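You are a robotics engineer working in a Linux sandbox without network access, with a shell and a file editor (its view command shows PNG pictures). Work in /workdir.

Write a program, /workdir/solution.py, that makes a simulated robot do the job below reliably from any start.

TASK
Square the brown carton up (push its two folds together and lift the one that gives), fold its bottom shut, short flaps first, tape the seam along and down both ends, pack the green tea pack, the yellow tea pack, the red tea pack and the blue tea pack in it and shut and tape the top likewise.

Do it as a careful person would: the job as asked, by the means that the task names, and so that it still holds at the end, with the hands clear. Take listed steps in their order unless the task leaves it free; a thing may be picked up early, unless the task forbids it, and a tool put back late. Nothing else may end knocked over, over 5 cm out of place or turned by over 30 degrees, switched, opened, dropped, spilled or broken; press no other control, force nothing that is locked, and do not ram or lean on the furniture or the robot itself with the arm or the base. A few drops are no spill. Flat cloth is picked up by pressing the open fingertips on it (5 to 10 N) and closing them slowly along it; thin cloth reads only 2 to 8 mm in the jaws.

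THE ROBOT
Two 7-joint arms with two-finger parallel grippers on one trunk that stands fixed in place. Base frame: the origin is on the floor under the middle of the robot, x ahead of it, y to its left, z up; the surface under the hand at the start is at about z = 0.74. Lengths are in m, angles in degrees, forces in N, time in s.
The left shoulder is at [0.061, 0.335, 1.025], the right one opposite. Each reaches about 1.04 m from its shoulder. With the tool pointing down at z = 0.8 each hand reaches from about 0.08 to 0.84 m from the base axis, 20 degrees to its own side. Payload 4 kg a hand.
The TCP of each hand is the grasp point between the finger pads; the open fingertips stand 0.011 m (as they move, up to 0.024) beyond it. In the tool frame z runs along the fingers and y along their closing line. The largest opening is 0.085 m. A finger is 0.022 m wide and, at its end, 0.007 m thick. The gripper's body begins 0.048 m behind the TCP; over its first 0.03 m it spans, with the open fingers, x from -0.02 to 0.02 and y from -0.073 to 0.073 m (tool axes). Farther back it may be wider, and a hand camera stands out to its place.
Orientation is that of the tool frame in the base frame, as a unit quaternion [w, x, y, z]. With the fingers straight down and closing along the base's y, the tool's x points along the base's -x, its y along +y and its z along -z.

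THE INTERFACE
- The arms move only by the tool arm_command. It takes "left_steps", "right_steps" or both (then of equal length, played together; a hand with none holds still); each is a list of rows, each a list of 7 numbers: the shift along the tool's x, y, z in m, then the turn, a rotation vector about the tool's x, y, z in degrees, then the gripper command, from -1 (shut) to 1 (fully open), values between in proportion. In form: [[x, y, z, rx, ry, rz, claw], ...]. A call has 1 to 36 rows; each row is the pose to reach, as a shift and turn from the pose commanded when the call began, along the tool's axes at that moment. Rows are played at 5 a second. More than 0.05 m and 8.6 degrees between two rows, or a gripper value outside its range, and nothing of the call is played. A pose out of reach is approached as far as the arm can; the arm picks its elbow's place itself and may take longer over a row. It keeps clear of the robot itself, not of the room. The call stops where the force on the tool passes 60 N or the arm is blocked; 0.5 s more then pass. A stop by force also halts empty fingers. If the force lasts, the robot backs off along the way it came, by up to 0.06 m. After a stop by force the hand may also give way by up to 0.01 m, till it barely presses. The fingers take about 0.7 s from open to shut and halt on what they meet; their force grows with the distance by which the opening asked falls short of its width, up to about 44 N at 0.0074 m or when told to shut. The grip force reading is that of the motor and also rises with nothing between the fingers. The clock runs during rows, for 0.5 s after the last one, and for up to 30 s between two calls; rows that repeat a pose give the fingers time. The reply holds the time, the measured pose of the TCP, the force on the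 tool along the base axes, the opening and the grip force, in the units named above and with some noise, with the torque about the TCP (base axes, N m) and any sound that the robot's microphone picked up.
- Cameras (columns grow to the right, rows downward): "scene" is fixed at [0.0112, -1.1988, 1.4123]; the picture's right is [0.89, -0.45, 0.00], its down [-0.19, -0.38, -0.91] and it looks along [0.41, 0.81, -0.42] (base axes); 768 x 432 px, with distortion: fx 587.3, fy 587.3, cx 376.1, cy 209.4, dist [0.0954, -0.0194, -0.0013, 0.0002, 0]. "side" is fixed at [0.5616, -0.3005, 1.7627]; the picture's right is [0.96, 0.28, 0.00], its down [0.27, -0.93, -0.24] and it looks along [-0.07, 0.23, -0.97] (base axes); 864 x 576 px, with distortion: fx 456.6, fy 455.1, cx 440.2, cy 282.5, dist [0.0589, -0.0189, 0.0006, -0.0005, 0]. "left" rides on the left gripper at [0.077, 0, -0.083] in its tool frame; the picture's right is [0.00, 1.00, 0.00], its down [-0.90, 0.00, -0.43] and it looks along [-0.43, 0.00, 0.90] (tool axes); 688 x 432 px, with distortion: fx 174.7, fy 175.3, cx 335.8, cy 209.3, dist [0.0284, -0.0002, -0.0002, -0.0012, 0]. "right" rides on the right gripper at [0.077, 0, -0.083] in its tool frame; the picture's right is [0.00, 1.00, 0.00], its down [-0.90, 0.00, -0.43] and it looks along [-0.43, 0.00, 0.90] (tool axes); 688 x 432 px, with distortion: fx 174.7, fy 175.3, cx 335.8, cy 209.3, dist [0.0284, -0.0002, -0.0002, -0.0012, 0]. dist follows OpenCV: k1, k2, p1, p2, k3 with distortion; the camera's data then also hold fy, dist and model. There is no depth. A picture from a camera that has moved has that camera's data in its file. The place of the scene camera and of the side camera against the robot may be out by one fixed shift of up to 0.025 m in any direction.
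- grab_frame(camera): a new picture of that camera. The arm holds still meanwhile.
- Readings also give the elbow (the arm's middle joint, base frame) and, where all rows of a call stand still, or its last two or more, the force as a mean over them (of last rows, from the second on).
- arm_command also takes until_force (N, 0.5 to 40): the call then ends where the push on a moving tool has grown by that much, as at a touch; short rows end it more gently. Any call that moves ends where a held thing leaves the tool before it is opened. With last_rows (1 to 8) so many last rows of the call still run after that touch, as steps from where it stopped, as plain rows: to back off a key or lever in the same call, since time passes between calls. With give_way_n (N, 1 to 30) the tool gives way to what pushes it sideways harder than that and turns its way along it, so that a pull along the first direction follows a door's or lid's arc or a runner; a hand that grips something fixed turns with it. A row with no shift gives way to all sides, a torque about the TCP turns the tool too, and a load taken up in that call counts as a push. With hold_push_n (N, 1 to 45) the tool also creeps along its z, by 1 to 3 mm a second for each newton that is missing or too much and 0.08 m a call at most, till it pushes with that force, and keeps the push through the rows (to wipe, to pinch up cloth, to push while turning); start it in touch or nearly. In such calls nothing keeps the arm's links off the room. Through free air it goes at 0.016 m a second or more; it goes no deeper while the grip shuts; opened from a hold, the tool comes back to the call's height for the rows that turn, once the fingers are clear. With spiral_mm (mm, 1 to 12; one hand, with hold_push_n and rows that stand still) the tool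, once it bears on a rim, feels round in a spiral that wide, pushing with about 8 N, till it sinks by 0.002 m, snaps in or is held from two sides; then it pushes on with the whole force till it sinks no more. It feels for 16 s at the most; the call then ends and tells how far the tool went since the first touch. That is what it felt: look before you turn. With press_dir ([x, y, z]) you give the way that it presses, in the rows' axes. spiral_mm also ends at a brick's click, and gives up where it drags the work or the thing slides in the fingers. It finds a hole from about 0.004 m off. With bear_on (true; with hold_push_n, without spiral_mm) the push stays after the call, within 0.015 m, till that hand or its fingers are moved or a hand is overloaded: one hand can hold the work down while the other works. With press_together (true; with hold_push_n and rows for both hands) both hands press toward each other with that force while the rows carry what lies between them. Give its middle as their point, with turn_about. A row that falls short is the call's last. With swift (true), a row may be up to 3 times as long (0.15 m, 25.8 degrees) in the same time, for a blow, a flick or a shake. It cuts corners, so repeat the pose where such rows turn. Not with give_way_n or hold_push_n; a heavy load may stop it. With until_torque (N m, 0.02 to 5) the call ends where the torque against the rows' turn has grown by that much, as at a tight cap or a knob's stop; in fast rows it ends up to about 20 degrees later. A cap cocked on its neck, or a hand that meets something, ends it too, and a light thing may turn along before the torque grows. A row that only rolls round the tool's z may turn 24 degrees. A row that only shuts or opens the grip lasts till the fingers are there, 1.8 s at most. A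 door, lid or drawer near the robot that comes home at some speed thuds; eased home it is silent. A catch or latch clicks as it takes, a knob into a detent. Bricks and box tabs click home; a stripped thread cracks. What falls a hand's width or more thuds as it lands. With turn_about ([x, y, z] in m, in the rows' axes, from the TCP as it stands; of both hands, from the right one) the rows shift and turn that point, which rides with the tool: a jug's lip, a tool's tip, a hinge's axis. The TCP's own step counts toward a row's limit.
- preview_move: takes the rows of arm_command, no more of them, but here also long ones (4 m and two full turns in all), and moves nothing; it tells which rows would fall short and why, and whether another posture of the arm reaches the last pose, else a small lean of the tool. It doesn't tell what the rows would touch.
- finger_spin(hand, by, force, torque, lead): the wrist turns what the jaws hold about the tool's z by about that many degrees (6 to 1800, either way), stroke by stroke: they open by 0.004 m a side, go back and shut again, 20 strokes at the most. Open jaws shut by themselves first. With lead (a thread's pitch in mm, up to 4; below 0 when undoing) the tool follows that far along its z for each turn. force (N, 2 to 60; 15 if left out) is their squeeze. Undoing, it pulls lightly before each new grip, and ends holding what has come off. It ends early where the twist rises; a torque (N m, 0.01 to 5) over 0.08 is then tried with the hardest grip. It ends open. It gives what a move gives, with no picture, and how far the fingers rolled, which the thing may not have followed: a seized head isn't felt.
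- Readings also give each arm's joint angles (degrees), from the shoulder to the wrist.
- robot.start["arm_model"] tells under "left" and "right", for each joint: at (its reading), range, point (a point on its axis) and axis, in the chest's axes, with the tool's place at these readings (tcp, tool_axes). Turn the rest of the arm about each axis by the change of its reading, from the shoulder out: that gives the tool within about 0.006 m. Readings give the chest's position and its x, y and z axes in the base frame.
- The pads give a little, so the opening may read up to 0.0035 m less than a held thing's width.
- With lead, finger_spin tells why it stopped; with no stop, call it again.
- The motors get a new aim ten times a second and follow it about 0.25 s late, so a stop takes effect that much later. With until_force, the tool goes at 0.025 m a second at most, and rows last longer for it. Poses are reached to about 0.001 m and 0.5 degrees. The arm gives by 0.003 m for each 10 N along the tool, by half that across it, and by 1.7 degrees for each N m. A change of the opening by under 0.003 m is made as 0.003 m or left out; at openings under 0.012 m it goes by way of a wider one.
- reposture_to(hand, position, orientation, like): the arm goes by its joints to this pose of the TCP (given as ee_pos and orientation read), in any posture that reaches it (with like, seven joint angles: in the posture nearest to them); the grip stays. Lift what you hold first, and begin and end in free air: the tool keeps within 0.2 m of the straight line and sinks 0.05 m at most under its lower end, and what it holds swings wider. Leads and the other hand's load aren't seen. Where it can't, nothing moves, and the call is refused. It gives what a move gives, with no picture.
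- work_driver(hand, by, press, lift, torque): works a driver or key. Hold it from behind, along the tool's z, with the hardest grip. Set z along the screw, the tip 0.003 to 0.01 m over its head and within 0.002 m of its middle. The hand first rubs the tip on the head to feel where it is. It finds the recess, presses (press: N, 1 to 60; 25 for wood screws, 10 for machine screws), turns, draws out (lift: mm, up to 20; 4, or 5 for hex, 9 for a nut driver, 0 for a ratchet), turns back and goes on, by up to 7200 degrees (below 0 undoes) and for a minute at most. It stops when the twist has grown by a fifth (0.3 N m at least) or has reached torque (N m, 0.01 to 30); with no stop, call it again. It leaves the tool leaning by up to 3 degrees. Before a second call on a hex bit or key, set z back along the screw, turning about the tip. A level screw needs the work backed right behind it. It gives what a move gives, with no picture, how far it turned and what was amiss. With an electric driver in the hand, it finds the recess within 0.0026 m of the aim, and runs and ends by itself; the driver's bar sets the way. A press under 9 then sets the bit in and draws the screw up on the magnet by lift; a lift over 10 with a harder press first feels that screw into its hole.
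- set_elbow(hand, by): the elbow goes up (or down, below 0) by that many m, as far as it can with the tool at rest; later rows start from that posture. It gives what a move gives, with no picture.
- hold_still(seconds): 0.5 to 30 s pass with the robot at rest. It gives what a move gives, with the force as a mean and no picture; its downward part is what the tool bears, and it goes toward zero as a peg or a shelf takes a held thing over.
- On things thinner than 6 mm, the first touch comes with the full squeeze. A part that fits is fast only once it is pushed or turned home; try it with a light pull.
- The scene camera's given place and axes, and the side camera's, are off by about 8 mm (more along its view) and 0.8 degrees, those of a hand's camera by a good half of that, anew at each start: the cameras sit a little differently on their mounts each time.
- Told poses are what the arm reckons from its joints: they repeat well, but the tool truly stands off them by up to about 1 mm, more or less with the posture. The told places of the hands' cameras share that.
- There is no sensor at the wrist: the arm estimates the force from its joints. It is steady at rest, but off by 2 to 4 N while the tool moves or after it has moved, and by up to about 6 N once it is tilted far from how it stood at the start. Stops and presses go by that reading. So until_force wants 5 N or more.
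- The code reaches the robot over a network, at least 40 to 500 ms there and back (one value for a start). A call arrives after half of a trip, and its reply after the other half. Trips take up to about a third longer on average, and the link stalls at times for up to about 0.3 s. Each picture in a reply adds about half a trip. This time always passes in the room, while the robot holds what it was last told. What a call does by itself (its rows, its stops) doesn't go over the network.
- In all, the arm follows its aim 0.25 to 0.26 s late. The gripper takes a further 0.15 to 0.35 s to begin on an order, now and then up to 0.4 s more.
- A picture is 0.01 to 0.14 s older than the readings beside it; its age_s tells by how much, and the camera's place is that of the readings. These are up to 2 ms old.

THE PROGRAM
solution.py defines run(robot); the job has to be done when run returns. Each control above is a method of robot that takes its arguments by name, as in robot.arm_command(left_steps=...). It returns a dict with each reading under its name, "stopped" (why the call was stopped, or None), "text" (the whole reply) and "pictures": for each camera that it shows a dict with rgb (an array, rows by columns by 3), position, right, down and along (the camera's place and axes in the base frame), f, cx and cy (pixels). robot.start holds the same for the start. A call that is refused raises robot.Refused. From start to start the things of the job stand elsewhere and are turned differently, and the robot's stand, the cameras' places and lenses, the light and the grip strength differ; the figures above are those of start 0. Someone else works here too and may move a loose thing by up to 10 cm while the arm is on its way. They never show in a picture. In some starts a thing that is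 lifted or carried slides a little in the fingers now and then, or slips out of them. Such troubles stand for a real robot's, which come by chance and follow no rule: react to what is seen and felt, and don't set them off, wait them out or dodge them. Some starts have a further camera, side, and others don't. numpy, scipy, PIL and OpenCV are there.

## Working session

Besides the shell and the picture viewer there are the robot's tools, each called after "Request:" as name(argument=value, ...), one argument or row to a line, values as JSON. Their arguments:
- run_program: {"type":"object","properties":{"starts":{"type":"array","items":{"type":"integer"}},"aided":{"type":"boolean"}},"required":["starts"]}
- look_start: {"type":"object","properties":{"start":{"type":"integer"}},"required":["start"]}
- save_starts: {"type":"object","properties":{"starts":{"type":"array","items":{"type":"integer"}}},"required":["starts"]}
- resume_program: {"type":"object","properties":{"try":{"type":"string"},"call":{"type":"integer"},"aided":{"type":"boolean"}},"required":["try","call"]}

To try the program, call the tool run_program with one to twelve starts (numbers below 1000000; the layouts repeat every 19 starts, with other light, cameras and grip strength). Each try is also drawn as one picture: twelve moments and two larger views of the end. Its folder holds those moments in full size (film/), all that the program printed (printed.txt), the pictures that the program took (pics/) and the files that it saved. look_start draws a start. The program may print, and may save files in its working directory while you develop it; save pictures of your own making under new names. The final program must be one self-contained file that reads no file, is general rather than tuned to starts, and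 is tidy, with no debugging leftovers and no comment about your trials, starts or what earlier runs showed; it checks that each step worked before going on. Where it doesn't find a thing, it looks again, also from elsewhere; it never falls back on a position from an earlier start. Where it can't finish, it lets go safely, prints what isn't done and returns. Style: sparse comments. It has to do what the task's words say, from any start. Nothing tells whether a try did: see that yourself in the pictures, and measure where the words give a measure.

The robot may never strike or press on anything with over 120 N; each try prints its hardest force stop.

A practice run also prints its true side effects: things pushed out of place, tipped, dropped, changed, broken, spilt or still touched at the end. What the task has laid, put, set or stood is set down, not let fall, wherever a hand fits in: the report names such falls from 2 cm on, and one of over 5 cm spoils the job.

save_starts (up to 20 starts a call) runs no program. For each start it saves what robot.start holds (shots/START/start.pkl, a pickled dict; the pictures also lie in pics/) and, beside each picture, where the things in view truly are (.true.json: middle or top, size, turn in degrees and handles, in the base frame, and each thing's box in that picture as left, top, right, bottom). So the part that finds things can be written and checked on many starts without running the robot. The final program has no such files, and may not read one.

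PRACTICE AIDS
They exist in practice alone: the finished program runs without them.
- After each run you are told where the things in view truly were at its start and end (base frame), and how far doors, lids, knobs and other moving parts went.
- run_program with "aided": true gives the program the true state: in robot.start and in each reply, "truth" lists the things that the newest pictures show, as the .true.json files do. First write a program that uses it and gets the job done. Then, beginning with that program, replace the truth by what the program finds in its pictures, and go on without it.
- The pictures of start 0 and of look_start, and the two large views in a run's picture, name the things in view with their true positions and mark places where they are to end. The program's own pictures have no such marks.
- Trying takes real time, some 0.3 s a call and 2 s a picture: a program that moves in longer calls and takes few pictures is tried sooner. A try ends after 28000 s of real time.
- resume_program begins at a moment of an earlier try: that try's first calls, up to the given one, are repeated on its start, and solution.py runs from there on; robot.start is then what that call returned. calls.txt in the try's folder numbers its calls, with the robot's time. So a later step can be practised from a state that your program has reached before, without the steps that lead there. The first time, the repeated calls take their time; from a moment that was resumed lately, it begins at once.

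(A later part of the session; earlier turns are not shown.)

Request:
run_program(
  starts=[101,104,116,113],
  aided=true,
)

```text
start 101: the program ran to its end; ended at 528 s after 255 calls; force stops 0; side effects: none; picture: runs/079_start101/film.png
truly, at the start (base frame, m): brown carton middle [0.386, -0.087, 0.742], turned -63.0 degrees; tea pack middle [0.391, 0.116, 0.78], turned -120.0 degrees; brown carton inside top [0.346, -0.108, 0.813], turned -63.0 degrees; tea pack middle [0.511, 0.087, 0.78], turned 50.0 degrees; tea pack middle [0.291, 0.179, 0.78], turned -124.0 degrees; tea pack middle [0.543, 0.206, 0.78], turned -74.0 degrees; brown carton back top flap middle [0.527, -0.172, 0.751], turned to 0.0 degrees (shut 90.0, open 0.0); brown carton right top flap middle [0.537, -0.2, 0.744], turned to -0.0 degrees (shut 90.0, open 0.0); brown carton back wall middle [0.45, -0.211, 0.751], turned to 178.0 degrees (shut 90.0, open 0.0); brown carton right wall middle [0.464, -0.238, 0.744], turned to 2.0 degrees (shut 90.0, open 0.0); brown carton front top flap middle [0.463, -0.047, 0.742], turned to 0.0 degrees (shut 90.0, open 0.0); brown carton left top flap middle [0.445, -0.022, 0.748], turned to 0.0 degrees (shut 90.0, open 0.0); brown carton back bottom flap middle [0.374, -0.251, 0.751], turned to 0.0 degrees (shut 90.0, open 0.0); brown carton right bottom flap middle [0.391, -0.276, 0.744], turned to -0.0 degrees (shut 90.0, open 0.0); brown carton left wall middle [0.372, -0.06, 0.748], turned to 2.0 degrees (shut 90.0, open 0.0); carton leaflet middle [0.786, -0.131, 0.873], turned -92.0 degrees
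truly, at the end (base frame, m): brown carton middle [0.373, -0.138, 0.861], turned -152.0 degrees; tea pack middle [0.391, 0.116, 0.78], turned -120.0 degrees; brown carton inside top [0.406, -0.202, 0.906], turned -152.0 degrees; tea pack middle [0.511, 0.087, 0.78], turned 50.0 degrees; tea pack middle [0.291, 0.179, 0.78], turned -124.0 degrees; tea pack middle [0.543, 0.206, 0.78], turned -74.0 degrees; brown carton left bottom flap middle [0.465, -0.171, 0.908], turned to 90.0 degrees (shut 90.0, open 0.0); brown carton right bottom flap middle [0.347, -0.233, 0.908], turned to 90.0 degrees (shut 90.0, open 0.0); brown carton back bottom flap middle [0.423, -0.234, 0.912], turned to 90.3 degrees (shut 90.0, open 0.0); brown carton front bottom flap middle [0.389, -0.17, 0.912], turned to 90.3 degrees (shut 90.0, open 0.0); brown carton left wall middle [0.496, -0.155, 0.861], turned to 89.9 degrees (shut 90.0, open 0.0); brown carton right wall middle [0.316, -0.249, 0.861], turned to 89.9 degrees (shut 90.0, open 0.0); brown carton back wall middle [0.439, -0.266, 0.861], turned to 90.1 degrees (shut 90.0, open 0.0); brown carton left top flap middle [0.496, -0.155, 0.779], turned to 0.3 degrees (shut 90.0, open 0.0); brown carton right top flap middle [0.316, -0.249, 0.779], turned to -0.0 degrees (shut 90.0, open 0.0); brown carton back top flap middle [0.439, -0.265, 0.775], turned to 0.8 degrees (shut 90.0, open 0.0)
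truly, parts that move: brown carton back top flap turns from 90 (shut) to 0 (open) degrees: 0 at the start, -0.3 to 4 on the way, 0.8 at the end; brown carton right top flap turns from 90 (shut) to 0 (open) degrees: -0 at the start, -0 to -0 on the way, -0 at the end; brown carton back wall turns from 90 (shut) to 0 (open) degrees: 178 at the start, 45 to 178 on the way, 90.1 at the end; brown carton right wall turns from 90 (shut) to 0 (open) degrees: 2 at the start, 2 to 135 on the way, 89.9 at the end; brown carton front top flap turns from 90 (shut) to 0 (open) degrees: 0 at the start, -1.1 to 1.5 on the way, 0.8 at the end; brown carton left top flap turns from 90 (shut) to 0 (open) degrees: 0 at the start, 0 to 0.3 on the way, 0.3 at the end; brown carton back bottom flap turns from 90 (shut) to 0 (open) degrees: 0 at the start, 0 to 90.3 on the way, 90.3 at the end; brown carton right bottom flap turns from 90 (shut) to 0 (open) degrees: -0 at the start, -0 to 90 on the way, 90 at the end
tape: the tape gun slipped out of the fingers

start 104: the program ran to its end; ended at 379 s after 187 calls; force stops 0; side effects: none; picture: runs/079_start104/film.png
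truly, at the start (base frame, m): brown carton middle [0.556, -0.137, 0.742], turned -115.0 degrees; tea pack middle [0.663, 0.195, 0.78], turned 174.0 degrees; brown carton inside top [0.515, -0.118, 0.813], turned -115.0 degrees; tea pack middle [0.409, 0.168, 0.78], turned 3.0 degrees; tea pack middle [0.558, 0.078, 0.78], turned -179.0 degrees; tea pack middle [0.56, 0.161, 0.78], turned -159.0 degrees; brown carton back bottom flap middle [0.419, -0.228, 0.751], turned to 0.0 degrees (shut 90.0, open 0.0); brown carton back wall middle [0.498, -0.264, 0.751], turned to 178.0 degrees (shut 90.0, open 0.0); brown carton front bottom flap middle [0.477, -0.101, 0.742], turned to 0.0 degrees (shut 90.0, open 0.0); brown carton left bottom flap middle [0.493, -0.075, 0.748], turned to 0.0 degrees (shut 90.0, open 0.0); brown carton left wall middle [0.568, -0.109, 0.748], turned to 2.0 degrees (shut 90.0, open 0.0); brown carton back top flap middle [0.576, -0.3, 0.751], turned to 0.0 degrees (shut 90.0, open 0.0); brown carton front top flap middle [0.634, -0.172, 0.742], turned to 0.0 degrees (shut 90.0, open 0.0); brown carton left top flap middle [0.643, -0.143, 0.748], turned to 0.0 degrees (shut 90.0, open 0.0)
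truly, at the end (base frame, m): brown carton middle [0.473, -0.132, 0.861], turned -162.0 degrees; tea pack middle [0.663, 0.195, 0.78], turned 174.0 degrees; brown carton inside top [0.496, -0.2, 0.906], turned -162.0 degrees; tea pack middle [0.409, 0.168, 0.78], turned 3.0 degrees; tea pack middle [0.558, 0.078, 0.78], turned -179.0 degrees; tea pack middle [0.56, 0.161, 0.78], turned -159.0 degrees; brown carton right bottom flap middle [0.433, -0.221, 0.908], turned to 90.0 degrees (shut 90.0, open 0.0); brown carton left bottom flap middle [0.558, -0.179, 0.908], turned to 90.0 degrees (shut 90.0, open 0.0); brown carton back bottom flap middle [0.507, -0.234, 0.912], turned to 90.3 degrees (shut 90.0, open 0.0); brown carton front bottom flap middle [0.484, -0.166, 0.912], turned to 90.3 degrees (shut 90.0, open 0.0); brown carton right wall middle [0.399, -0.232, 0.861], turned to 89.9 degrees (shut 90.0, open 0.0); brown carton left wall middle [0.592, -0.168, 0.861], turned to 89.9 degrees (shut 90.0, open 0.0); brown carton back wall middle [0.518, -0.268, 0.861], turned to 90.1 degrees (shut 90.0, open 0.0); brown carton right top flap middle [0.399, -0.232, 0.779], turned to -0.0 degrees (shut 90.0, open 0.0); brown carton left top flap middle [0.592, -0.168, 0.779], turned to -0.0 degrees (shut 90.0, open 0.0); brown carton back top flap middle [0.518, -0.268, 0.775], turned to 1.2 degrees (shut 90.0, open 0.0)
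truly, parts that move: brown carton back bottom flap turns from 90 (shut) to 0 (open) degrees: 0 at the start, 0 to 90.3 on the way, 90.3 at the end; brown carton back wall turns from 90 (shut) to 0 (open) degrees: 178 at the start, 45 to 178 on the way, 90.1 at the end; brown carton front bottom flap turns from 90 (shut) to 0 (open) degrees: 0 at the start, -0.3 to 90.3 on the way, 90.3 at the end; brown carton left bottom flap turns from 90 (shut) to 0 (open) degrees: 0 at the start, 0 to 90 on the way, 90 at the end; brown carton left wall turns from 90 (shut) to 0 (open) degrees: 2 at the start, 2 to 135 on the way, 89.9 at the end; brown carton back top flap turns from 90 (shut) to 0 (open) degrees: 0 at the start, -1.1 to 2.3 on the way, 1.2 at the end; brown carton front top flap turns from 90 (shut) to 0 (open) degrees: 0 at the start, -0.6 to 1.6 on the way, 0.4 at the end; brown carton left top flap turns from 90 (shut) to 0 (open) degrees: 0 at the start, 0 to 0 on the way, -0 at the end
tape: the tape gun slid in the fingers

start 116: the program ran to its end; ended at 376 s after 187 calls; force stops 0; side effects: none; picture: runs/079_start116/film.png
truly, at the start (base frame, m): brown carton middle [0.506, -0.21, 0.742], turned -109.0 degrees; tea pack middle [0.45, 0.047, 0.78], turned -92.0 degrees; brown carton inside top [0.464, -0.195, 0.814], turned -109.0 degrees; tea pack middle [0.428, 0.142, 0.78], turned 43.0 degrees; tea pack middle [0.615, 0.017, 0.78], turned -89.0 degrees; tea pack middle [0.557, 0.148, 0.78], turned -167.0 degrees; brown carton left wall middle [0.515, -0.181, 0.748], turned to 2.0 degrees (shut 90.0, open 0.0); brown carton left bottom flap middle [0.437, -0.154, 0.748], turned to 0.0 degrees (shut 90.0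, open 0.0); brown carton left top flap middle [0.594, -0.208, 0.748], turned to 0.0 degrees (shut 90.0, open 0.0); brown carton front bottom flap middle [0.424, -0.182, 0.742], turned to -0.0 degrees (shut 90.0, open 0.0); brown carton front top flap middle [0.588, -0.237, 0.742], turned to -0.0 degrees (shut 90.0, open 0.0); brown carton back wall middle [0.461, -0.342, 0.751], turned to 178.0 degrees (shut 90.0, open 0.0); brown carton back bottom flap middle [0.379, -0.314, 0.751], turned to 0.0 degrees (shut 90.0, open 0.0); brown carton back top flap middle [0.542, -0.37, 0.751], turned to 0.0 degrees (shut 90.0, open 0.0); brown carton right bottom flap middle [0.373, -0.344, 0.744], turned to -0.0 degrees (shut 90.0, open 0.0); carton leaflet middle [0.848, -0.141, 0.873], turned -90.0 degrees
truly, at the end (base frame, m): brown carton middle [0.409, -0.133, 0.861], turned -155.0 degrees; tea pack middle [0.45, 0.047, 0.78], turned -92.0 degrees; brown carton inside top [0.44, -0.198, 0.906], turned -155.0 degrees; tea pack middle [0.428, 0.142, 0.78], turned 43.0 degrees; tea pack middle [0.615, 0.017, 0.78], turned -89.0 degrees; tea pack middle [0.557, 0.148, 0.78], turned -167.0 degrees; brown carton left bottom flap middle [0.5, -0.17, 0.908], turned to 90.0 degrees (shut 90.0, open 0.0); brown carton right bottom flap middle [0.38, -0.226, 0.908], turned to 90.0 degrees (shut 90.0, open 0.0); brown carton front bottom flap middle [0.424, -0.165, 0.912], turned to 90.3 degrees (shut 90.0, open 0.0); brown carton back bottom flap middle [0.455, -0.231, 0.912], turned to 90.3 degrees (shut 90.0, open 0.0); brown carton left wall middle [0.532, -0.154, 0.861], turned to 90.0 degrees (shut 90.0, open 0.0); brown carton right wall middle [0.348, -0.242, 0.861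], turned to 90.0 degrees (shut 90.0, open 0.0); brown carton back wall middle [0.471, -0.263, 0.861], turned to 90.0 degrees (shut 90.0, open 0.0); brown carton left top flap middle [0.532, -0.154, 0.779], turned to 0.0 degrees (shut 90.0, open 0.0); brown carton right top flap middle [0.348, -0.241, 0.779], turned to -0.0 degrees (shut 90.0, open 0.0); brown carton front top flap middle [0.409, -0.133, 0.775], turned to 0.9 degrees (shut 90.0, open 0.0)
truly, parts that move: brown carton left wall turns from 90 (shut) to 0 (open) degrees: 2 at the start, 2 to 135 on the way, 90 at the end; brown carton left bottom flap turns from 90 (shut) to 0 (open) degrees: 0 at the start, 0 to 90 on the way, 90 at the end; brown carton left top flap turns from 90 (shut) to 0 (open) degrees: 0 at the start, 0 to 0 on the way, 0 at the end; brown carton front bottom flap turns from 90 (shut) to 0 (open) degrees: -0 at the start, -0.1 to 90.4 on the way, 90.3 at the end; brown carton front top flap turns from 90 (shut) to 0 (open) degrees: -0 at the start, -1.3 to 1.5 on the way, 0.9 at the end; brown carton back wall turns from 90 (shut) to 0 (open) degrees: 178 at the start, 45 to 178 on the way, 90 at the end; brown carton back bottom flap turns from 90 (shut) to 0 (open) degrees: 0 at the start, 0 to 90.4 on the way, 90.3 at the end; brown carton back top flap turns from 90 (shut) to 0 (open) degrees: 0 at the start, -0.5 to 3.7 on the way, 0.3 at the end
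tape: the tape gun slid in the fingers

start 113: the program ran to its end; ended at 532 s after 252 calls; force stops 0; side effects: none; picture: runs/079_start113/film.png
truly, at the start (base frame, m): brown carton middle [0.495, -0.165, 0.742], turned -99.0 degrees; tea pack middle [0.347, 0.006, 0.78], turned -178.0 degrees; brown carton inside top [0.451, -0.158, 0.813], turned -99.0 degrees; tea pack middle [0.53, 0.144, 0.78], turned -96.0 degrees; tea pack middle [0.633, 0.176, 0.78], turned -82.0 degrees; tea pack middle [0.605, 0.039, 0.78], turned 132.0 degrees; brown carton back wall middle [0.473, -0.303, 0.751], turned to 178.0 degrees (shut 90.0, open 0.0); brown carton back bottom flap middle [0.388, -0.29, 0.751], turned to 0.0 degrees (shut 90.0, open 0.0); brown carton back top flap middle [0.558, -0.317, 0.751], turned to 0.0 degrees (shut 90.0, open 0.0); brown carton left wall middle [0.499, -0.135, 0.748], turned to 2.0 degrees (shut 90.0, open 0.0); brown carton front bottom flap middle [0.409, -0.152, 0.742], turned to 0.0 degrees (shut 90.0, open 0.0); brown carton front top flap middle [0.58, -0.179, 0.742], turned to 0.0 degrees (shut 90.0, open 0.0); brown carton left bottom flap middle [0.418, -0.123, 0.748], turned to 0.0 degrees (shut 90.0, open 0.0); brown carton left top flap middle [0.581, -0.148, 0.748], turned to 0.0 degrees (shut 90.0, open 0.0); red tape gun middle [0.602, -0.511, 0.769], turned 7.0 degrees; carton leaflet middle [0.864, -0.14, 0.873], turned -85.0 degrees
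truly, at the end (base frame, m): brown carton middle [0.41, -0.134, 0.861], turned -154.0 degrees; tea pack middle [0.347, 0.006, 0.78], turned -178.0 degrees; brown carton inside top [0.441, -0.198, 0.906], turned -154.0 degrees; tea pack middle [0.53, 0.144, 0.78], turned -96.0 degrees; tea pack middle [0.633, 0.176, 0.78], turned -82.0 degrees; tea pack middle [0.605, 0.039, 0.78], turned 132.0 degrees; brown carton right bottom flap middle [0.381, -0.227, 0.908], turned to 90.0 degrees (shut 90.0, open 0.0); brown carton left bottom flap middle [0.5, -0.17, 0.908], turned to 90.0 degrees (shut 90.0, open 0.0); brown carton back bottom flap middle [0.456, -0.231, 0.912], turned to 90.3 degrees (shut 90.0, open 0.0); brown carton front bottom flap middle [0.425, -0.166, 0.912], turned to 90.3 degrees (shut 90.0, open 0.0); brown carton right wall middle [0.349, -0.243, 0.861], turned to 89.9 degrees (shut 90.0, open 0.0); brown carton left wall middle [0.533, -0.155, 0.861], turned to 89.9 degrees (shut 90.0, open 0.0); brown carton back wall middle [0.472, -0.263, 0.861], turned to 90.1 degrees (shut 90.0, open 0.0); brown carton right top flap middle [0.349, -0.242, 0.779], turned to -0.0 degrees (shut 90.0, open 0.0); brown carton left top flap middle [0.532, -0.155, 0.779], turned to 0.5 degrees (shut 90.0, open 0.0); brown carton back top flap middle [0.472, -0.263, 0.775], turned to 0.7 degrees (shut 90.0, open 0.0)
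truly, parts that move: brown carton back wall turns from 90 (shut) to 0 (open) degrees: 178 at the start, 45 to 178 on the way, 90.1 at the end; brown carton back bottom flap turns from 90 (shut) to 0 (open) degrees: 0 at the start, 0 to 90.3 on the way, 90.3 at the end; brown carton back top flap turns from 90 (shut) to 0 (open) degrees: 0 at the start, -0.3 to 3.8 on the way, 0.7 at the end; brown carton left wall turns from 90 (shut) to 0 (open) degrees: 2 at the start, 2 to 135 on the way, 89.9 at the end; brown carton front bottom flap turns from 90 (shut) to 0 (open) degrees: 0 at the start, -0.3 to 90.3 on the way, 90.3 at the end; brown carton front top flap turns from 90 (shut) to 0 (open) degrees: 0 at the start, -1 to 1.2 on the way, 1 at the end; brown carton left bottom flap turns from 90 (shut) to 0 (open) degrees: 0 at the start, 0 to 90 on the way, 90 at the end; brown carton left top flap turns from 90 (shut) to 0 (open) degrees: 0 at the start, 0 to 0.5 on the way, 0.5 at the end
tape: the tape gun slipped out of the fingers
right_gun: a pose was out of reach
tape: things are not as the last step should have left them
```

```bash
cd /workdir && ./sm 79 | cut -c1-170 | grep -v "^   [0-9]* [0-9]* \[" | grep -v "~ gun\|~ room" | head -70
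```

```text
runs/079_start101 surv lay_ open squa roll fold leng tape seek righ seek righ seek tape | repost 5 cpu 89
   min score box 0.33 pack 0.00 gun 0.33 heldgun 0.32 heldpack 0.00 stowed 0.00 sweep 0.30 ################
   107 ~ BUMP gun drop at 15 of 20
   116 !! tape the tape gun slipped out of the fingers
   121 ~ BUMP ('gun', 0.513, -0.281, 0.789, -138)
   131 ~ FOUND gun [ 0.531 -0.264  0.789] [ 0.37 -0.93  0.  ] -138
   144 ~ held gun True 0.32 [-30.2   5.3  -5.2] [89.9 -4.9 -5.1]
   160 ~ FOUND gun [ 0.464 -0.53   0.769] [0. 0. 1.] -11
   189 ~ FOUND gun [ 0.474 -0.52   0.769] [0. 0. 1.] 26
   255 STOP last
runs/079_start104 surv lay_ open squa roll fold leng tape tape | repost 3 cpu 44
   min score box 0.32 pack 0.00 gun 0.48 heldgun 0.43 heldpack 0.00 stowed 0.00 sweep 0.26 ################
   106 ~ BUMP gun drop at 15 of 20
   107 ~ held gun True 0.43 [-48.8   0.7   5.9] [-0.  -5.3  0.9]
   112 ~ held gun True 0.46 [-48.4   0.2   4.8] [-0.  -5.9  1.2]
   115 ~ held gun True 0.47 [-49.1   1.1   8.1] [-0.  -5.1  1. ]
   121 !! tape the tape gun slid in the fingers
   187 STOP last
runs/079_start113 surv lay_ open squa roll fold leng tape seek righ righ seek tape leng tape | repost 5 cpu 75
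   min score box 0.29 pack 0.00 gun 0.28 heldgun 0.35 heldpack 0.00 stowed 0.00 sweep 0.36 ################
   105 ~ BUMP gun drop at 15 of 20
   113 !! tape the tape gun slipped out of the fingers
   127 ~ FOUND gun [ 0.536 -0.273  0.789] [ 0.37 -0.93  0.  ] -151
   138 !! right_gun a pose was out of reach
   151 ~ held gun True 0.35 [-29.1  12.9  -4. ] [89.8  5.2  6. ]
   167 ~ FOUND gun [ 0.578 -0.537  0.769] [0. 0. 1.] 2
   172 !! tape things are not as the last step should have left them
   240 ~ held gun True 0.49 [-6.   3.5 -4.6] [  0.1 -11.4   0. ]
   252 STOP last
runs/079_start116 surv lay_ open squa roll fold leng tape tape | repost 3 cpu 43
   min score box 0.33 pack 0.00 gun 0.44 heldgun 0.38 heldpack 0.00 stowed 0.00 sweep 0.27 ################
   106 ~ BUMP gun drop at 14 of 19
   107 ~ held gun True 0.44 [-52.7   0.   14.3] [-0.1 -3.3  1. ]
   112 ~ held gun True 0.42 [-53.    0.4  15.6] [-0.1 -2.7  1.1]
   115 ~ held gun True 0.46 [-53.5  -1.1  14.7] [-0.1 -6.2  1.2]
   121 !! tape the tape gun slid in the fingers
   187 STOP last
```

```bash
cd /workdir && ./mk final && python3 tmp/lint.py; cp solution.py tmp/final_080.py; rm -rf tmp/src_080; cp -r src tmp/src_080; md5sum solution.py; wc -l solution.py; diff tmp/final_073.py solution.py | grep '^>' | cut -c1-130; df -h . | tail -1
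```

```text
unused run
3be599515a24954c68814af061a67b2e  solution.py
2041 solution.py
> def drawn_back(T, by=0.06):
>     return T @ pose(-by * Z)
> 
> 
>         self.trying, self.failures = [], []
>         """By how many mm the hand lacks room at and before that pose by the thing named; failures there add to it."""
>         balls = np.vstack([hand_balls(at, gap) for at in (T, drawn_back(T, 0.04), shifted(T, 0.06 * Z))])
>         return (1000 * max(0, 0.003 - clearance(balls, self.things(name) + self.room.leaflet()))
>                 + 3 * sum(off(T, failed) < 0.04 for failed in self.failures))
>     def rate(self, h, ways, costs=None):
>         """Merit and number of the first way that the arm follows with ease and at no cost, else of the best."""
>         return best, number
> 
>     def easiest(self, h, ways, costs=None):
>         return self.rate(h, ways, costs)[1]
>     def gun_outlook(self, T):
>         return self.arms.above(R, drawn_back(T, 0.12), 0)
> 
>             back = self.gun_outlook(way[0])
>         self.descend(R, drawn_back(way[0], 0.05), "gun")
>         if not 0.017 < arms.gap(R) < 0.043:
>         arms.move({R: drawn_back(arms.aim[R], 0.08)}, slack=0.05)
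>         ways = [[self.gun_outlook(self.gun @ grip), self.gun @ grip] for grip, *_ in grips]
>         self.gun_grip, askew, _ = grips[self.easiest(R, ways, costs)]
>         self.trying = [self.gun @ self.gun_grip]
>         ways = [[G @ self.gun_grip, drawn_back(G @ self.gun_grip)] for G in goals]
>         best = self.easiest(R, ways, costs)
>         self.gun = goals[best]
>         self.hover({R: ways[best]})
>         ways = [[A, drawn_back(A), arms.above(h, A, CARRY), arms.above(h, B, CARRY), B, drawn_back(B)] for A, B in ends]
>         self.trying = ends[best]
>         self.descend(h, ways[best][1], colour)
>         self.descend(h, drawn_back(F @ grip, 0.03), colour)
>         arms.move({h: drawn_back(T, 0.045)}, 0.08)
>     def best_grip(self, colour, F):
>         """Merit, hand and grip for taking up a pack with that pose, so that it can be set upright if possible."""
>         either = self.box.sealed and not self.box.lying
>         hands = [h for h, s in SIDES if s * (F[1, 3] - self.box.y - 0.2) < 0.1] if either else [L]
>         grips = list(pack_grips(F))
>         ways, costs = [[F @ grip, drawn_back(F @ grip)] for grip in grips], [cost(grip) for grip in grips]
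>         (merit, number), h = max(((self.rate(h, ways, costs), h) for h in hands), key=lambda rated: rated[0][0])
>         return merit, h, grips[number]
> 
>     def bring(self, colour, least=-0.18):
>         """Sets the pack down in a free spot, upright or else so that the next grip can right it."""
>         def cost(G):
>             ahead = 3 * (not self.top_grips(G, colour)) if abs(G[2, 2]) > 0.5 else 12 - self.best_grip(colour, G)[0]
>             return self.lack(G @ squared(grip), colour) + ahead
> 
>         spot = self.free_spot(colour, max(least, self.box.y + 0.15))
>         _, h, grip = self.best_grip(colour, F)
>         with self.carrying(h, colour, [(grip, G) for G in goals], [cost(G) for G in goals]) as goal:
>         pinches = [[drawn_back(T, 0.05), T] for T in pinches]
>         left_hand = [(block(0.09, 0.1, 0.3), drawn_back(pinch[1], 0.18))]
>             self.bring(colour)
>         if math.dist(F[:2, 3], self.room.shoulder[:2]) > 0.68 or not self.top_grips(F, colour):
>             return self.bring(colour)
>         self.bring(colour, max(self.room.packs + 0.06, beside))
>             arms.move({h: drawn_back(T, 0.05 * (T[2, 3] < self.high() - 0.01)) for h, T in arms.aim.items()}, 0.08)
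>         self.trying = []
>             self.failures += self.trying
>             if self.tries >= (24 if step in (self.stow, self.clear_way, self.seek_gun, self.right_gun) else 5):
/dev/vda        252G   11G   71G  14% /
```

Request:
run_program(
  starts=[145,147,148,149,150,151],
)

```text
start 145: the program ran to its end; ended at 1112 s after 476 calls; force stops 0; side effects: none; picture: runs/080_start145/film.png
truly, at the start (base frame, m): brown carton middle [0.451, -0.168, 0.742], turned -110.0 degrees; tea pack middle [0.404, 0.161, 0.78], turned -157.0 degrees; brown carton inside top [0.409, -0.153, 0.813], turned -110.0 degrees; tea pack middle [0.3, 0.085, 0.78], turned -140.0 degrees; tea pack middle [0.564, 0.032, 0.78], turned 99.0 degrees; tea pack middle [0.621, 0.153, 0.78], turned -5.0 degrees; brown carton back top flap middle [0.485, -0.329, 0.751], turned to 0.0 degrees (shut 90.0, open 0.0); brown carton front top flap middle [0.532, -0.197, 0.742], turned to 0.0 degrees (shut 90.0, open 0.0); brown carton left top flap middle [0.539, -0.168, 0.748], turned to 0.0 degrees (shut 90.0, open 0.0); brown carton back wall middle [0.404, -0.3, 0.751], turned to 178.0 degrees (shut 90.0, open 0.0); brown carton left wall middle [0.461, -0.14, 0.748], turned to 2.0 degrees (shut 90.0, open 0.0); brown carton back bottom flap middle [0.322, -0.27, 0.751], turned to 0.0 degrees (shut 90.0, open 0.0); brown carton left bottom flap middle [0.384, -0.112, 0.748], turned to 0.0 degrees (shut 90.0, open 0.0); brown carton front bottom flap middle [0.37, -0.139, 0.742], turned to 0.0 degrees (shut 90.0, open 0.0); carton leaflet middle [0.824, -0.135, 0.873], turned -80.0 degrees; red tape gun middle [0.618, -0.518, 0.769], turned 7.0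 degrees
truly, at the end (base frame, m): brown carton middle [0.454, -0.262, 0.792], turned -150.0 degrees; tea pack middle [0.48, -0.201, 0.787], turned -150.0 degrees; brown carton inside top [0.419, -0.199, 0.748], turned -150.0 degrees; tea pack middle [0.393, -0.25, 0.787], turned -152.0 degrees; tea pack middle [0.449, -0.145, 0.787], turned -151.0 degrees; tea pack middle [0.36, -0.195, 0.787], turned -151.0 degrees; brown carton left top flap middle [0.476, -0.166, 0.839], turned to 90.0 degrees (shut 90.0, open 0.0); brown carton right top flap middle [0.361, -0.232, 0.839], turned to 90.0 degrees (shut 90.0, open 0.0); brown carton back top flap middle [0.401, -0.168, 0.843], turned to 90.3 degrees (shut 90.0, open 0.0); brown carton front top flap middle [0.437, -0.231, 0.843], turned to 90.3 degrees (shut 90.0, open 0.0); brown carton left wall middle [0.507, -0.149, 0.792], turned to 89.9 degrees (shut 90.0, open 0.0); brown carton right wall middle [0.33, -0.249, 0.792], turned to 89.9 degrees (shut 90.0, open 0.0); brown carton back wall middle [0.383, -0.137, 0.792], turned to 90.1 degrees (shut 90.0, open 0.0); brown carton left bottom flap middle [0.476, -0.166, 0.745], turned to 89.7 degrees (shut 90.0, open 0.0); brown carton back bottom flap middle [0.401, -0.168, 0.742], turned to 90.0 degrees (shut 90.0, open 0.0); brown carton front bottom flap middle [0.437, -0.231, 0.742], turned to 90.0 degrees (shut 90.0, open 0.0)
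truly, parts that move: brown carton back top flap turns from 90 (shut) to 0 (open) degrees: 0 at the start, -0.5 to 90.4 on the way, 90.3 at the end; brown carton front top flap turns from 90 (shut) to 0 (open) degrees: 0 at the start, -1.8 to 90.3 on the way, 90.3 at the end; brown carton left top flap turns from 90 (shut) to 0 (open) degrees: 0 at the start, -2.3 to 90.4 on the way, 90 at the end; brown carton back wall turns from 90 (shut) to 0 (open) degrees: 178 at the start, 45 to 178 on the way, 90.1 at the end; brown carton left wall turns from 90 (shut) to 0 (open) degrees: 2 at the start, 2 to 135 on the way, 89.9 at the end; brown carton back bottom flap turns from 90 (shut) to 0 (open) degrees: 0 at the start, 0 to 90.4 on the way, 90 at the end; brown carton left bottom flap turns from 90 (shut) to 0 (open) degrees: 0 at the start, 0 to 90.1 on the way, 89.7 at the end; brown carton front bottom flap turns from 90 (shut) to 0 (open) degrees: 0 at the start, -0.2 to 90.3 on the way, 90 at the end
tape: the tape gun slipped out of the fingers
stow: the blue tea pack slipped out of the fingers
The carton is packed and taped.

start 147: the program ran to its end; ended at 935 s after 430 calls; force stops 0; side effects: none; picture: runs/080_start147/film.png
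truly, at the start (base frame, m): brown carton middle [0.433, -0.261, 0.742], turned -76.0 degrees; tea pack middle [0.387, -0.077, 0.78], turned -152.0 degrees; brown carton inside top [0.389, -0.271, 0.813], turned -76.0 degrees; tea pack middle [0.404, 0.026, 0.78], turned -71.0 degrees; tea pack middle [0.503, -0.075, 0.78], turned -66.0 degrees; tea pack middle [0.607, 0.077, 0.78], turned -48.0 degrees; brown carton back top flap middle [0.55, -0.376, 0.751], turned to 0.0 degrees (shut 90.0, open 0.0); brown carton right top flap middle [0.553, -0.406, 0.744], turned to -0.0 degrees (shut 90.0, open 0.0); brown carton back wall middle [0.466, -0.396, 0.751], turned to 178.0 degrees (shut 90.0, open 0.0); brown carton right wall middle [0.473, -0.426, 0.744], turned to 2.0 degrees (shut 90.0, open 0.0); brown carton back bottom flap middle [0.382, -0.417, 0.751], turned to 0.0 degrees (shut 90.0, open 0.0); brown carton right bottom flap middle [0.393, -0.445, 0.744], turned to -0.0 degrees (shut 90.0, open 0.0); red tape gun middle [0.532, -0.634, 0.769], turned 21.0 degrees; brown carton front top flap middle [0.517, -0.24, 0.742], turned to 0.0 degrees (shut 90.0, open 0.0); brown carton left top flap middle [0.505, -0.212, 0.748], turned to 0.0 degrees (shut 90.0, open 0.0); brown carton left wall middle [0.425, -0.231, 0.748], turned to 2.0 degrees (shut 90.0, open 0.0)
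truly, at the end (base frame, m): brown carton middle [0.466, -0.291, 0.792], turned -156.0 degrees; tea pack middle [0.499, -0.234, 0.787], turned -156.0 degrees; brown carton inside top [0.436, -0.225, 0.748], turned -156.0 degrees; tea pack middle [0.405, -0.274, 0.787], turned -156.0 degrees; tea pack middle [0.47, -0.175, 0.787], turned 23.0 degrees; tea pack middle [0.378, -0.216, 0.787], turned 23.0 degrees; brown carton right top flap middle [0.376, -0.253, 0.839], turned to 90.0 degrees (shut 90.0, open 0.0); brown carton left top flap middle [0.496, -0.198, 0.839], turned to 90.0 degrees (shut 90.0, open 0.0); brown carton back top flap middle [0.421, -0.192, 0.843], turned to 90.3 degrees (shut 90.0, open 0.0); brown carton front top flap middle [0.451, -0.258, 0.843], turned to 90.3 degrees (shut 90.0, open 0.0); brown carton right wall middle [0.343, -0.267, 0.792], turned to 90.0 degrees (shut 90.0, open 0.0); brown carton left wall middle [0.529, -0.183, 0.792], turned to 90.0 degrees (shut 90.0, open 0.0); brown carton back wall middle [0.406, -0.16, 0.792], turned to 90.0 degrees (shut 90.0, open 0.0); brown carton left bottom flap middle [0.496, -0.198, 0.745], turned to 89.7 degrees (shut 90.0, open 0.0); brown carton back bottom flap middle [0.421, -0.192, 0.742], turned to 90.0 degrees (shut 90.0, open 0.0); brown carton front bottom flap middle [0.451, -0.258, 0.742], turned to 90.0 degrees (shut 90.0, open 0.0)
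truly, parts that move: brown carton back top flap turns from 90 (shut) to 0 (open) degrees: 0 at the start, -0.7 to 90.4 on the way, 90.3 at the end; brown carton right top flap turns from 90 (shut) to 0 (open) degrees: -0 at the start, -5.3 to 90 on the way, 90 at the end; brown carton back wall turns from 90 (shut) to 0 (open) degrees: 178 at the start, 45 to 178 on the way, 90 at the end; brown carton right wall turns from 90 (shut) to 0 (open) degrees: 2 at the start, 2 to 135 on the way, 90 at the end; brown carton back bottom flap turns from 90 (shut) to 0 (open) degrees: 0 at the start, 0 to 90.3 on the way, 90 at the end; brown carton right bottom flap turns from 90 (shut) to 0 (open) degrees: -0 at the start, -0 to 90 on the way, 89.7 at the end; brown carton front top flap turns from 90 (shut) to 0 (open) degrees: 0 at the start, -0.4 to 90.3 on the way, 90.3 at the end; brown carton left top flap turns from 90 (shut) to 0 (open) degrees: 0 at the start, -4.2 to 90 on the way, 90 at the end
The carton is packed and taped.

start 148: the program ran to its end; ended at 878 s after 458 calls; force stops 0; side effects: none; picture: runs/080_start148/film.png
truly, at the start (base frame, m): brown carton middle [0.354, -0.278, 0.742], turned -55.0 degrees; tea pack middle [0.318, -0.056, 0.78], turned 116.0 degrees; brown carton inside top [0.318, -0.303, 0.813], turned -55.0 degrees; tea pack middle [0.482, 0.01, 0.78], turned 3.0 degrees; tea pack middle [0.449, -0.074, 0.78], turned -18.0 degrees; tea pack middle [0.493, 0.104, 0.78], turned -167.0 degrees; brown carton back top flap middle [0.505, -0.342, 0.751], turned to 0.0 degrees (shut 90.0, open 0.0); brown carton back wall middle [0.435, -0.392, 0.751], turned to 178.0 degrees (shut 90.0, open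 0.0); brown carton right top flap middle [0.519, -0.369, 0.744], turned to -0.0 degrees (shut 90.0, open 0.0); brown carton front top flap middle [0.424, -0.228, 0.742], turned to 0.0 degrees (shut 90.0, open 0.0); brown carton right wall middle [0.452, -0.416, 0.744], turned to 2.0 degrees (shut 90.0, open 0.0); brown carton left top flap middle [0.404, -0.205, 0.748], turned to 0.0 degrees (shut 90.0, open 0.0); brown carton left wall middle [0.337, -0.253, 0.748], turned to 2.0 degrees (shut 90.0, open 0.0); brown carton back bottom flap middle [0.364, -0.442, 0.751], turned to 0.0 degrees (shut 90.0, open 0.0); carton leaflet middle [0.707, -0.302, 0.873], turned -96.0 degrees; brown carton right bottom flap middle [0.385, -0.464, 0.744], turned to -0.0 degrees (shut 90.0, open 0.0)
truly, at the end (base frame, m): brown carton middle [0.446, -0.29, 0.792], turned -154.0 degrees; tea pack middle [0.476, -0.232, 0.787], turned -153.0 degrees; brown carton inside top [0.415, -0.226, 0.748], turned -154.0 degrees; tea pack middle [0.387, -0.276, 0.787], turned 26.0 degrees; tea pack middle [0.448, -0.174, 0.787], turned -154.0 degrees; tea pack middle [0.359, -0.218, 0.787], turned 27.0 degrees; brown carton right top flap middle [0.355, -0.255, 0.839], turned to 90.0 degrees (shut 90.0, open 0.0); brown carton left top flap middle [0.474, -0.197, 0.839], turned to 90.0 degrees (shut 90.0, open 0.0); brown carton front top flap middle [0.43, -0.258, 0.843], turned to 90.3 degrees (shut 90.0, open 0.0); brown carton back top flap middle [0.399, -0.193, 0.843], turned to 90.3 degrees (shut 90.0, open 0.0); brown carton right wall middle [0.323, -0.27, 0.792], turned to 89.9 degrees (shut 90.0, open 0.0); brown carton left wall middle [0.506, -0.181, 0.792], turned to 89.9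 degrees (shut 90.0, open 0.0); brown carton back wall middle [0.383, -0.161, 0.792], turned to 90.1 degrees (shut 90.0, open 0.0); brown carton left bottom flap middle [0.474, -0.197, 0.745], turned to 89.7 degrees (shut 90.0, open 0.0); brown carton front bottom flap middle [0.43, -0.258, 0.742], turned to 90.0 degrees (shut 90.0, open 0.0); brown carton back bottom flap middle [0.399, -0.193, 0.742], turned to 90.0 degrees (shut 90.0, open 0.0)
truly, parts that move: brown carton back top flap turns from 90 (shut) to 0 (open) degrees: 0 at the start, -0.4 to 90.4 on the way, 90.3 at the end; brown carton back wall turns from 90 (shut) to 0 (open) degrees: 178 at the start, 45 to 178 on the way, 90.1 at the end; brown carton right top flap turns from 90 (shut) to 0 (open) degrees: -0 at the start, -2.4 to 90.6 on the way, 90 at the end; brown carton front top flap turns from 90 (shut) to 0 (open) degrees: 0 at the start, -0.9 to 90.3 on the way, 90.3 at the end; brown carton right wall turns from 90 (shut) to 0 (open) degrees: 2 at the start, 2 to 135 on the way, 89.9 at the end; brown carton left top flap turns from 90 (shut) to 0 (open) degrees: 0 at the start, -5 to 90.3 on the way, 90 at the end; brown carton left wall turns from 90 (shut) to 0 (open) degrees: 2 at the start, 2 to 135 on the way, 89.9 at the end; brown carton back bottom flap turns from 90 (shut) to 0 (open) degrees: 0 at the start, 0 to 90.3 on the way, 90 at the end
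stow: the yellow tea pack slipped out of the fingers
The carton is packed and taped.

start 149: the program ran to its end; ended at 905 s after 406 calls; force stops 0; side effects: none; picture: runs/080_start149/film.png
truly, at the start (base frame, m): brown carton middle [0.39, -0.14, 0.742], turned -86.0 degrees; tea pack middle [0.247, 0.161, 0.78], turned -179.0 degrees; brown carton inside top [0.346, -0.143, 0.813], turned -86.0 degrees; tea pack middle [0.561, 0.134, 0.78], turned -102.0 degrees; tea pack middle [0.245, 0.012, 0.78], turned -16.0 degrees; tea pack middle [0.381, 0.081, 0.78], turned 77.0 degrees; brown carton back top flap middle [0.487, -0.272, 0.751], turned to 0.0 degrees (shut 90.0, open 0.0); brown carton back wall middle [0.401, -0.279, 0.751], turned to 178.0 degrees (shut 90.0, open 0.0); brown carton front top flap middle [0.477, -0.133, 0.742], turned to 0.0 degrees (shut 90.0, open 0.0); carton leaflet middle [0.734, -0.183, 0.873], turned -86.0 degrees; brown carton left top flap middle [0.47, -0.103, 0.748], turned to 0.0 degrees (shut 90.0, open 0.0); brown carton back bottom flap middle [0.315, -0.286, 0.751], turned to 0.0 degrees (shut 90.0, open 0.0); brown carton left wall middle [0.388, -0.11, 0.748], turned to 2.0 degrees (shut 90.0, open 0.0); brown carton front bottom flap middle [0.304, -0.146, 0.742], turned to 0.0 degrees (shut 90.0, open 0.0); brown carton left bottom flap middle [0.306, -0.116, 0.748], turned to 0.0 degrees (shut 90.0, open 0.0); red tape gun middle [0.453, -0.509, 0.769], turned 9.0 degrees
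truly, at the end (base frame, m): brown carton middle [0.453, -0.263, 0.792], turned -151.0 degrees; tea pack middle [0.481, -0.203, 0.787], turned -151.0 degrees; brown carton inside top [0.418, -0.201, 0.748], turned -151.0 degrees; tea pack middle [0.394, -0.252, 0.787], turned -152.0 degrees; tea pack middle [0.449, -0.145, 0.787], turned -152.0 degrees; tea pack middle [0.363, -0.194, 0.787], turned -150.0 degrees; brown carton right top flap middle [0.36, -0.233, 0.839], turned to 90.0 degrees (shut 90.0, open 0.0); brown carton left top flap middle [0.476, -0.168, 0.839], turned to 90.0 degrees (shut 90.0, open 0.0); brown carton back top flap middle [0.4, -0.169, 0.843], turned to 90.3 degrees (shut 90.0, open 0.0); brown carton front top flap middle [0.436, -0.232, 0.843], turned to 90.3 degrees (shut 90.0, open 0.0); brown carton right wall middle [0.329, -0.25, 0.792], turned to 89.9 degrees (shut 90.0, open 0.0); brown carton left wall middle [0.507, -0.151, 0.792], turned to 89.9 degrees (shut 90.0, open 0.0); brown carton back wall middle [0.383, -0.138, 0.792], turned to 90.1 degrees (shut 90.0, open 0.0); brown carton left bottom flap middle [0.476, -0.168, 0.745], turned to 89.7 degrees (shut 90.0, open 0.0); brown carton back bottom flap middle [0.4, -0.169, 0.742], turned to 90.0 degrees (shut 90.0, open 0.0); brown carton front bottom flap middle [0.436, -0.232, 0.742], turned to 90.0 degrees (shut 90.0, open 0.0)
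truly, parts that move: brown carton back top flap turns from 90 (shut) to 0 (open) degrees: 0 at the start, -0.8 to 90.4 on the way, 90.3 at the end; brown carton back wall turns from 90 (shut) to 0 (open) degrees: 178 at the start, 45 to 178 on the way, 90.1 at the end; brown carton front top flap turns from 90 (shut) to 0 (open) degrees: 0 at the start, -0.6 to 90.3 on the way, 90.3 at the end; brown carton left top flap turns from 90 (shut) to 0 (open) degrees: 0 at the start, -4.1 to 91.3 on the way, 90 at the end; brown carton back bottom flap turns from 90 (shut) to 0 (open) degrees: 0 at the start, 0 to 90.3 on the way, 90 at the end; brown carton left wall turns from 90 (shut) to 0 (open) degrees: 2 at the start, 2 to 135 on the way, 89.9 at the end; brown carton front bottom flap turns from 90 (shut) to 0 (open) degrees: 0 at the start, -0.2 to 90.4 on the way, 90 at the end; brown carton left bottom flap turns from 90 (shut) to 0 (open) degrees: 0 at the start, 0 to 90 on the way, 89.7 at the end
tape: the left arm found no way to its next posture
The carton is packed and taped.

start 150: the program ran to its end; ended at 814 s after 433 calls; force stops 0; side effects: none; picture: runs/080_start150/film.png
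truly, at the start (base frame, m): brown carton middle [0.442, -0.197, 0.742], turned -64.0 degrees; tea pack middle [0.376, -0.011, 0.78], turned 76.0 degrees; brown carton inside top [0.402, -0.216, 0.814], turned -64.0 degrees; tea pack middle [0.639, -0.01, 0.78], turned 132.0 degrees; tea pack middle [0.506, 0.038, 0.78], turned -43.0 degrees; tea pack middle [0.634, 0.097, 0.78], turned 107.0 degrees; brown carton back wall middle [0.503, -0.323, 0.751], turned to 178.0 degrees (shut 90.0, open 0.0); brown carton right wall middle [0.516, -0.35, 0.744], turned to 2.0 degrees (shut 90.0, open 0.0); brown carton back bottom flap middle [0.425, -0.36, 0.751], turned to 0.0 degrees (shut 90.0, open 0.0); brown carton right bottom flap middle [0.442, -0.386, 0.744], turned to -0.0 degrees (shut 90.0, open 0.0); brown carton back top flap middle [0.581, -0.286, 0.751], turned to 0.0 degrees (shut 90.0, open 0.0); brown carton right top flap middle [0.59, -0.314, 0.744], turned to -0.0 degrees (shut 90.0, open 0.0); brown carton front bottom flap middle [0.364, -0.234, 0.742], turned to -0.0 degrees (shut 90.0, open 0.0); brown carton left wall middle [0.429, -0.17, 0.748], turned to 2.0 degrees (shut 90.0, open 0.0); brown carton front top flap middle [0.52, -0.159, 0.742], turned to -0.0 degrees (shut 90.0, open 0.0); red tape gun middle [0.552, -0.586, 0.769], turned 1.0 degrees
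truly, at the end (base frame, m): brown carton middle [0.472, -0.268, 0.792], turned -153.0 degrees; tea pack middle [0.5, -0.208, 0.787], turned 27.0 degrees; brown carton inside top [0.44, -0.204, 0.748], turned -153.0 degrees; tea pack middle [0.411, -0.252, 0.787], turned -153.0 degrees; tea pack middle [0.472, -0.152, 0.787], turned -154.0 degrees; tea pack middle [0.383, -0.197, 0.787], turned -153.0 degrees; brown carton right top flap middle [0.381, -0.233, 0.839], turned to 90.0 degrees (shut 90.0, open 0.0); brown carton left top flap middle [0.499, -0.174, 0.839], turned to 90.0 degrees (shut 90.0, open 0.0); brown carton back top flap middle [0.424, -0.171, 0.843], turned to 90.3 degrees (shut 90.0, open 0.0); brown carton front top flap middle [0.456, -0.236, 0.843], turned to 90.3 degrees (shut 90.0, open 0.0); brown carton right wall middle [0.349, -0.249, 0.792], turned to 89.9 degrees (shut 90.0, open 0.0); brown carton left wall middle [0.531, -0.158, 0.792], turned to 89.9 degrees (shut 90.0, open 0.0); brown carton back wall middle [0.408, -0.139, 0.792], turned to 90.1 degrees (shut 90.0, open 0.0); brown carton left bottom flap middle [0.499, -0.174, 0.745], turned to 89.7 degrees (shut 90.0, open 0.0); brown carton back bottom flap middle [0.424, -0.171, 0.742], turned to 90.0 degrees (shut 90.0, open 0.0); brown carton front bottom flap middle [0.456, -0.236, 0.742], turned to 90.0 degrees (shut 90.0, open 0.0)
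truly, parts that move: brown carton back wall turns from 90 (shut) to 0 (open) degrees: 178 at the start, 45 to 178 on the way, 90.1 at the end; brown carton right wall turns from 90 (shut) to 0 (open) degrees: 2 at the start, 2 to 135 on the way, 89.9 at the end; brown carton back bottom flap turns from 90 (shut) to 0 (open) degrees: 0 at the start, 0 to 90.3 on the way, 90 at the end; brown carton right bottom flap turns from 90 (shut) to 0 (open) degrees: -0 at the start, -0 to 90 on the way, 89.7 at the end; brown carton back top flap turns from 90 (shut) to 0 (open) degrees: 0 at the start, -0.6 to 90.4 on the way, 90.3 at the end; brown carton right top flap turns from 90 (shut) to 0 (open) degrees: -0 at the start, -3.9 to 90.1 on the way, 90 at the end; brown carton front bottom flap turns from 90 (shut) to 0 (open) degrees: -0 at the start, -0.1 to 90.3 on the way, 90 at the end; brown carton left wall turns from 90 (shut) to 0 (open) degrees: 2 at the start, 2 to 135 on the way, 89.9 at the end
stow: the red tea pack slipped out of the fingers
The carton is packed and taped.

start 151: the program ran to its end; ended at 803 s after 391 calls; force stops 0; side effects: none; picture: runs/080_start151/film.png
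truly, at the start (base frame, m): brown carton middle [0.495, -0.165, 0.742], turned -99.0 degrees; tea pack middle [0.347, 0.006, 0.78], turned -178.0 degrees; brown carton inside top [0.451, -0.158, 0.813], turned -99.0 degrees; tea pack middle [0.53, 0.144, 0.78], turned -96.0 degrees; tea pack middle [0.633, 0.176, 0.78], turned -82.0 degrees; tea pack middle [0.605, 0.038, 0.78], turned 132.0 degrees; brown carton left bottom flap middle [0.418, -0.123, 0.748], turned to 0.0 degrees (shut 90.0, open 0.0); brown carton front bottom flap middle [0.409, -0.152, 0.742], turned to 0.0 degrees (shut 90.0, open 0.0); brown carton left wall middle [0.499, -0.136, 0.748], turned to 2.0 degrees (shut 90.0, open 0.0); brown carton back bottom flap middle [0.387, -0.29, 0.751], turned to 0.0 degrees (shut 90.0, open 0.0); brown carton back wall middle [0.473, -0.304, 0.751], turned to 178.0 degrees (shut 90.0, open 0.0); brown carton left top flap middle [0.581, -0.149, 0.748], turned to 0.0 degrees (shut 90.0, open 0.0); brown carton front top flap middle [0.58, -0.179, 0.742], turned to 0.0 degrees (shut 90.0, open 0.0); brown carton back top flap middle [0.558, -0.317, 0.751], turned to 0.0 degrees (shut 90.0, open 0.0)
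truly, at the end (base frame, m): brown carton middle [0.472, -0.265, 0.792], turned -154.0 degrees; tea pack middle [0.502, -0.206, 0.787], turned -153.0 degrees; brown carton inside top [0.441, -0.2, 0.748], turned -154.0 degrees; tea pack middle [0.412, -0.249, 0.787], turned -154.0 degrees; tea pack middle [0.474, -0.147, 0.787], turned 25.0 degrees; tea pack middle [0.385, -0.191, 0.787], turned -154.0 degrees; brown carton right top flap middle [0.381, -0.229, 0.839], turned to 90.0 degrees (shut 90.0, open 0.0); brown carton left top flap middle [0.5, -0.171, 0.839], turned to 90.0 degrees (shut 90.0, open 0.0); brown carton front top flap middle [0.457, -0.233, 0.843], turned to 90.3 degrees (shut 90.0, open 0.0); brown carton back top flap middle [0.425, -0.168, 0.843], turned to 90.3 degrees (shut 90.0, open 0.0); brown carton right wall middle [0.349, -0.244, 0.792], turned to 89.9 degrees (shut 90.0, open 0.0); brown carton left wall middle [0.532, -0.155, 0.792], turned to 89.9 degrees (shut 90.0, open 0.0); brown carton back wall middle [0.409, -0.135, 0.792], turned to 90.1 degrees (shut 90.0, open 0.0); brown carton left bottom flap middle [0.5, -0.171, 0.745], turned to 89.7 degrees (shut 90.0, open 0.0); brown carton front bottom flap middle [0.457, -0.233, 0.742], turned to 90.0 degrees (shut 90.0, open 0.0); brown carton back bottom flap middle [0.425, -0.168, 0.742], turned to 90.0 degrees (shut 90.0, open 0.0)
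truly, parts that move: brown carton left bottom flap turns from 90 (shut) to 0 (open) degrees: 0 at the start, 0 to 90 on the way, 89.7 at the end; brown carton front bottom flap turns from 90 (shut) to 0 (open) degrees: 0 at the start, 0 to 90.3 on the way, 90 at the end; brown carton left wall turns from 90 (shut) to 0 (open) degrees: 2 at the start, 2 to 135 on the way, 89.9 at the end; brown carton back bottom flap turns from 90 (shut) to 0 (open) degrees: 0 at the start, 0 to 90.3 on the way, 90 at the end; brown carton back wall turns from 90 (shut) to 0 (open) degrees: 178 at the start, 45 to 178 on the way, 90.1 at the end; brown carton left top flap turns from 90 (shut) to 0 (open) degrees: 0 at the start, -4.3 to 90.1 on the way, 90 at the end; brown carton front top flap turns from 90 (shut) to 0 (open) degrees: 0 at the start, -0.6 to 90.4 on the way, 90.3 at the end; brown carton back top flap turns from 90 (shut) to 0 (open) degrees: 0 at the start, -0.3 to 90.3 on the way, 90.3 at the end
The carton is packed and taped.
```

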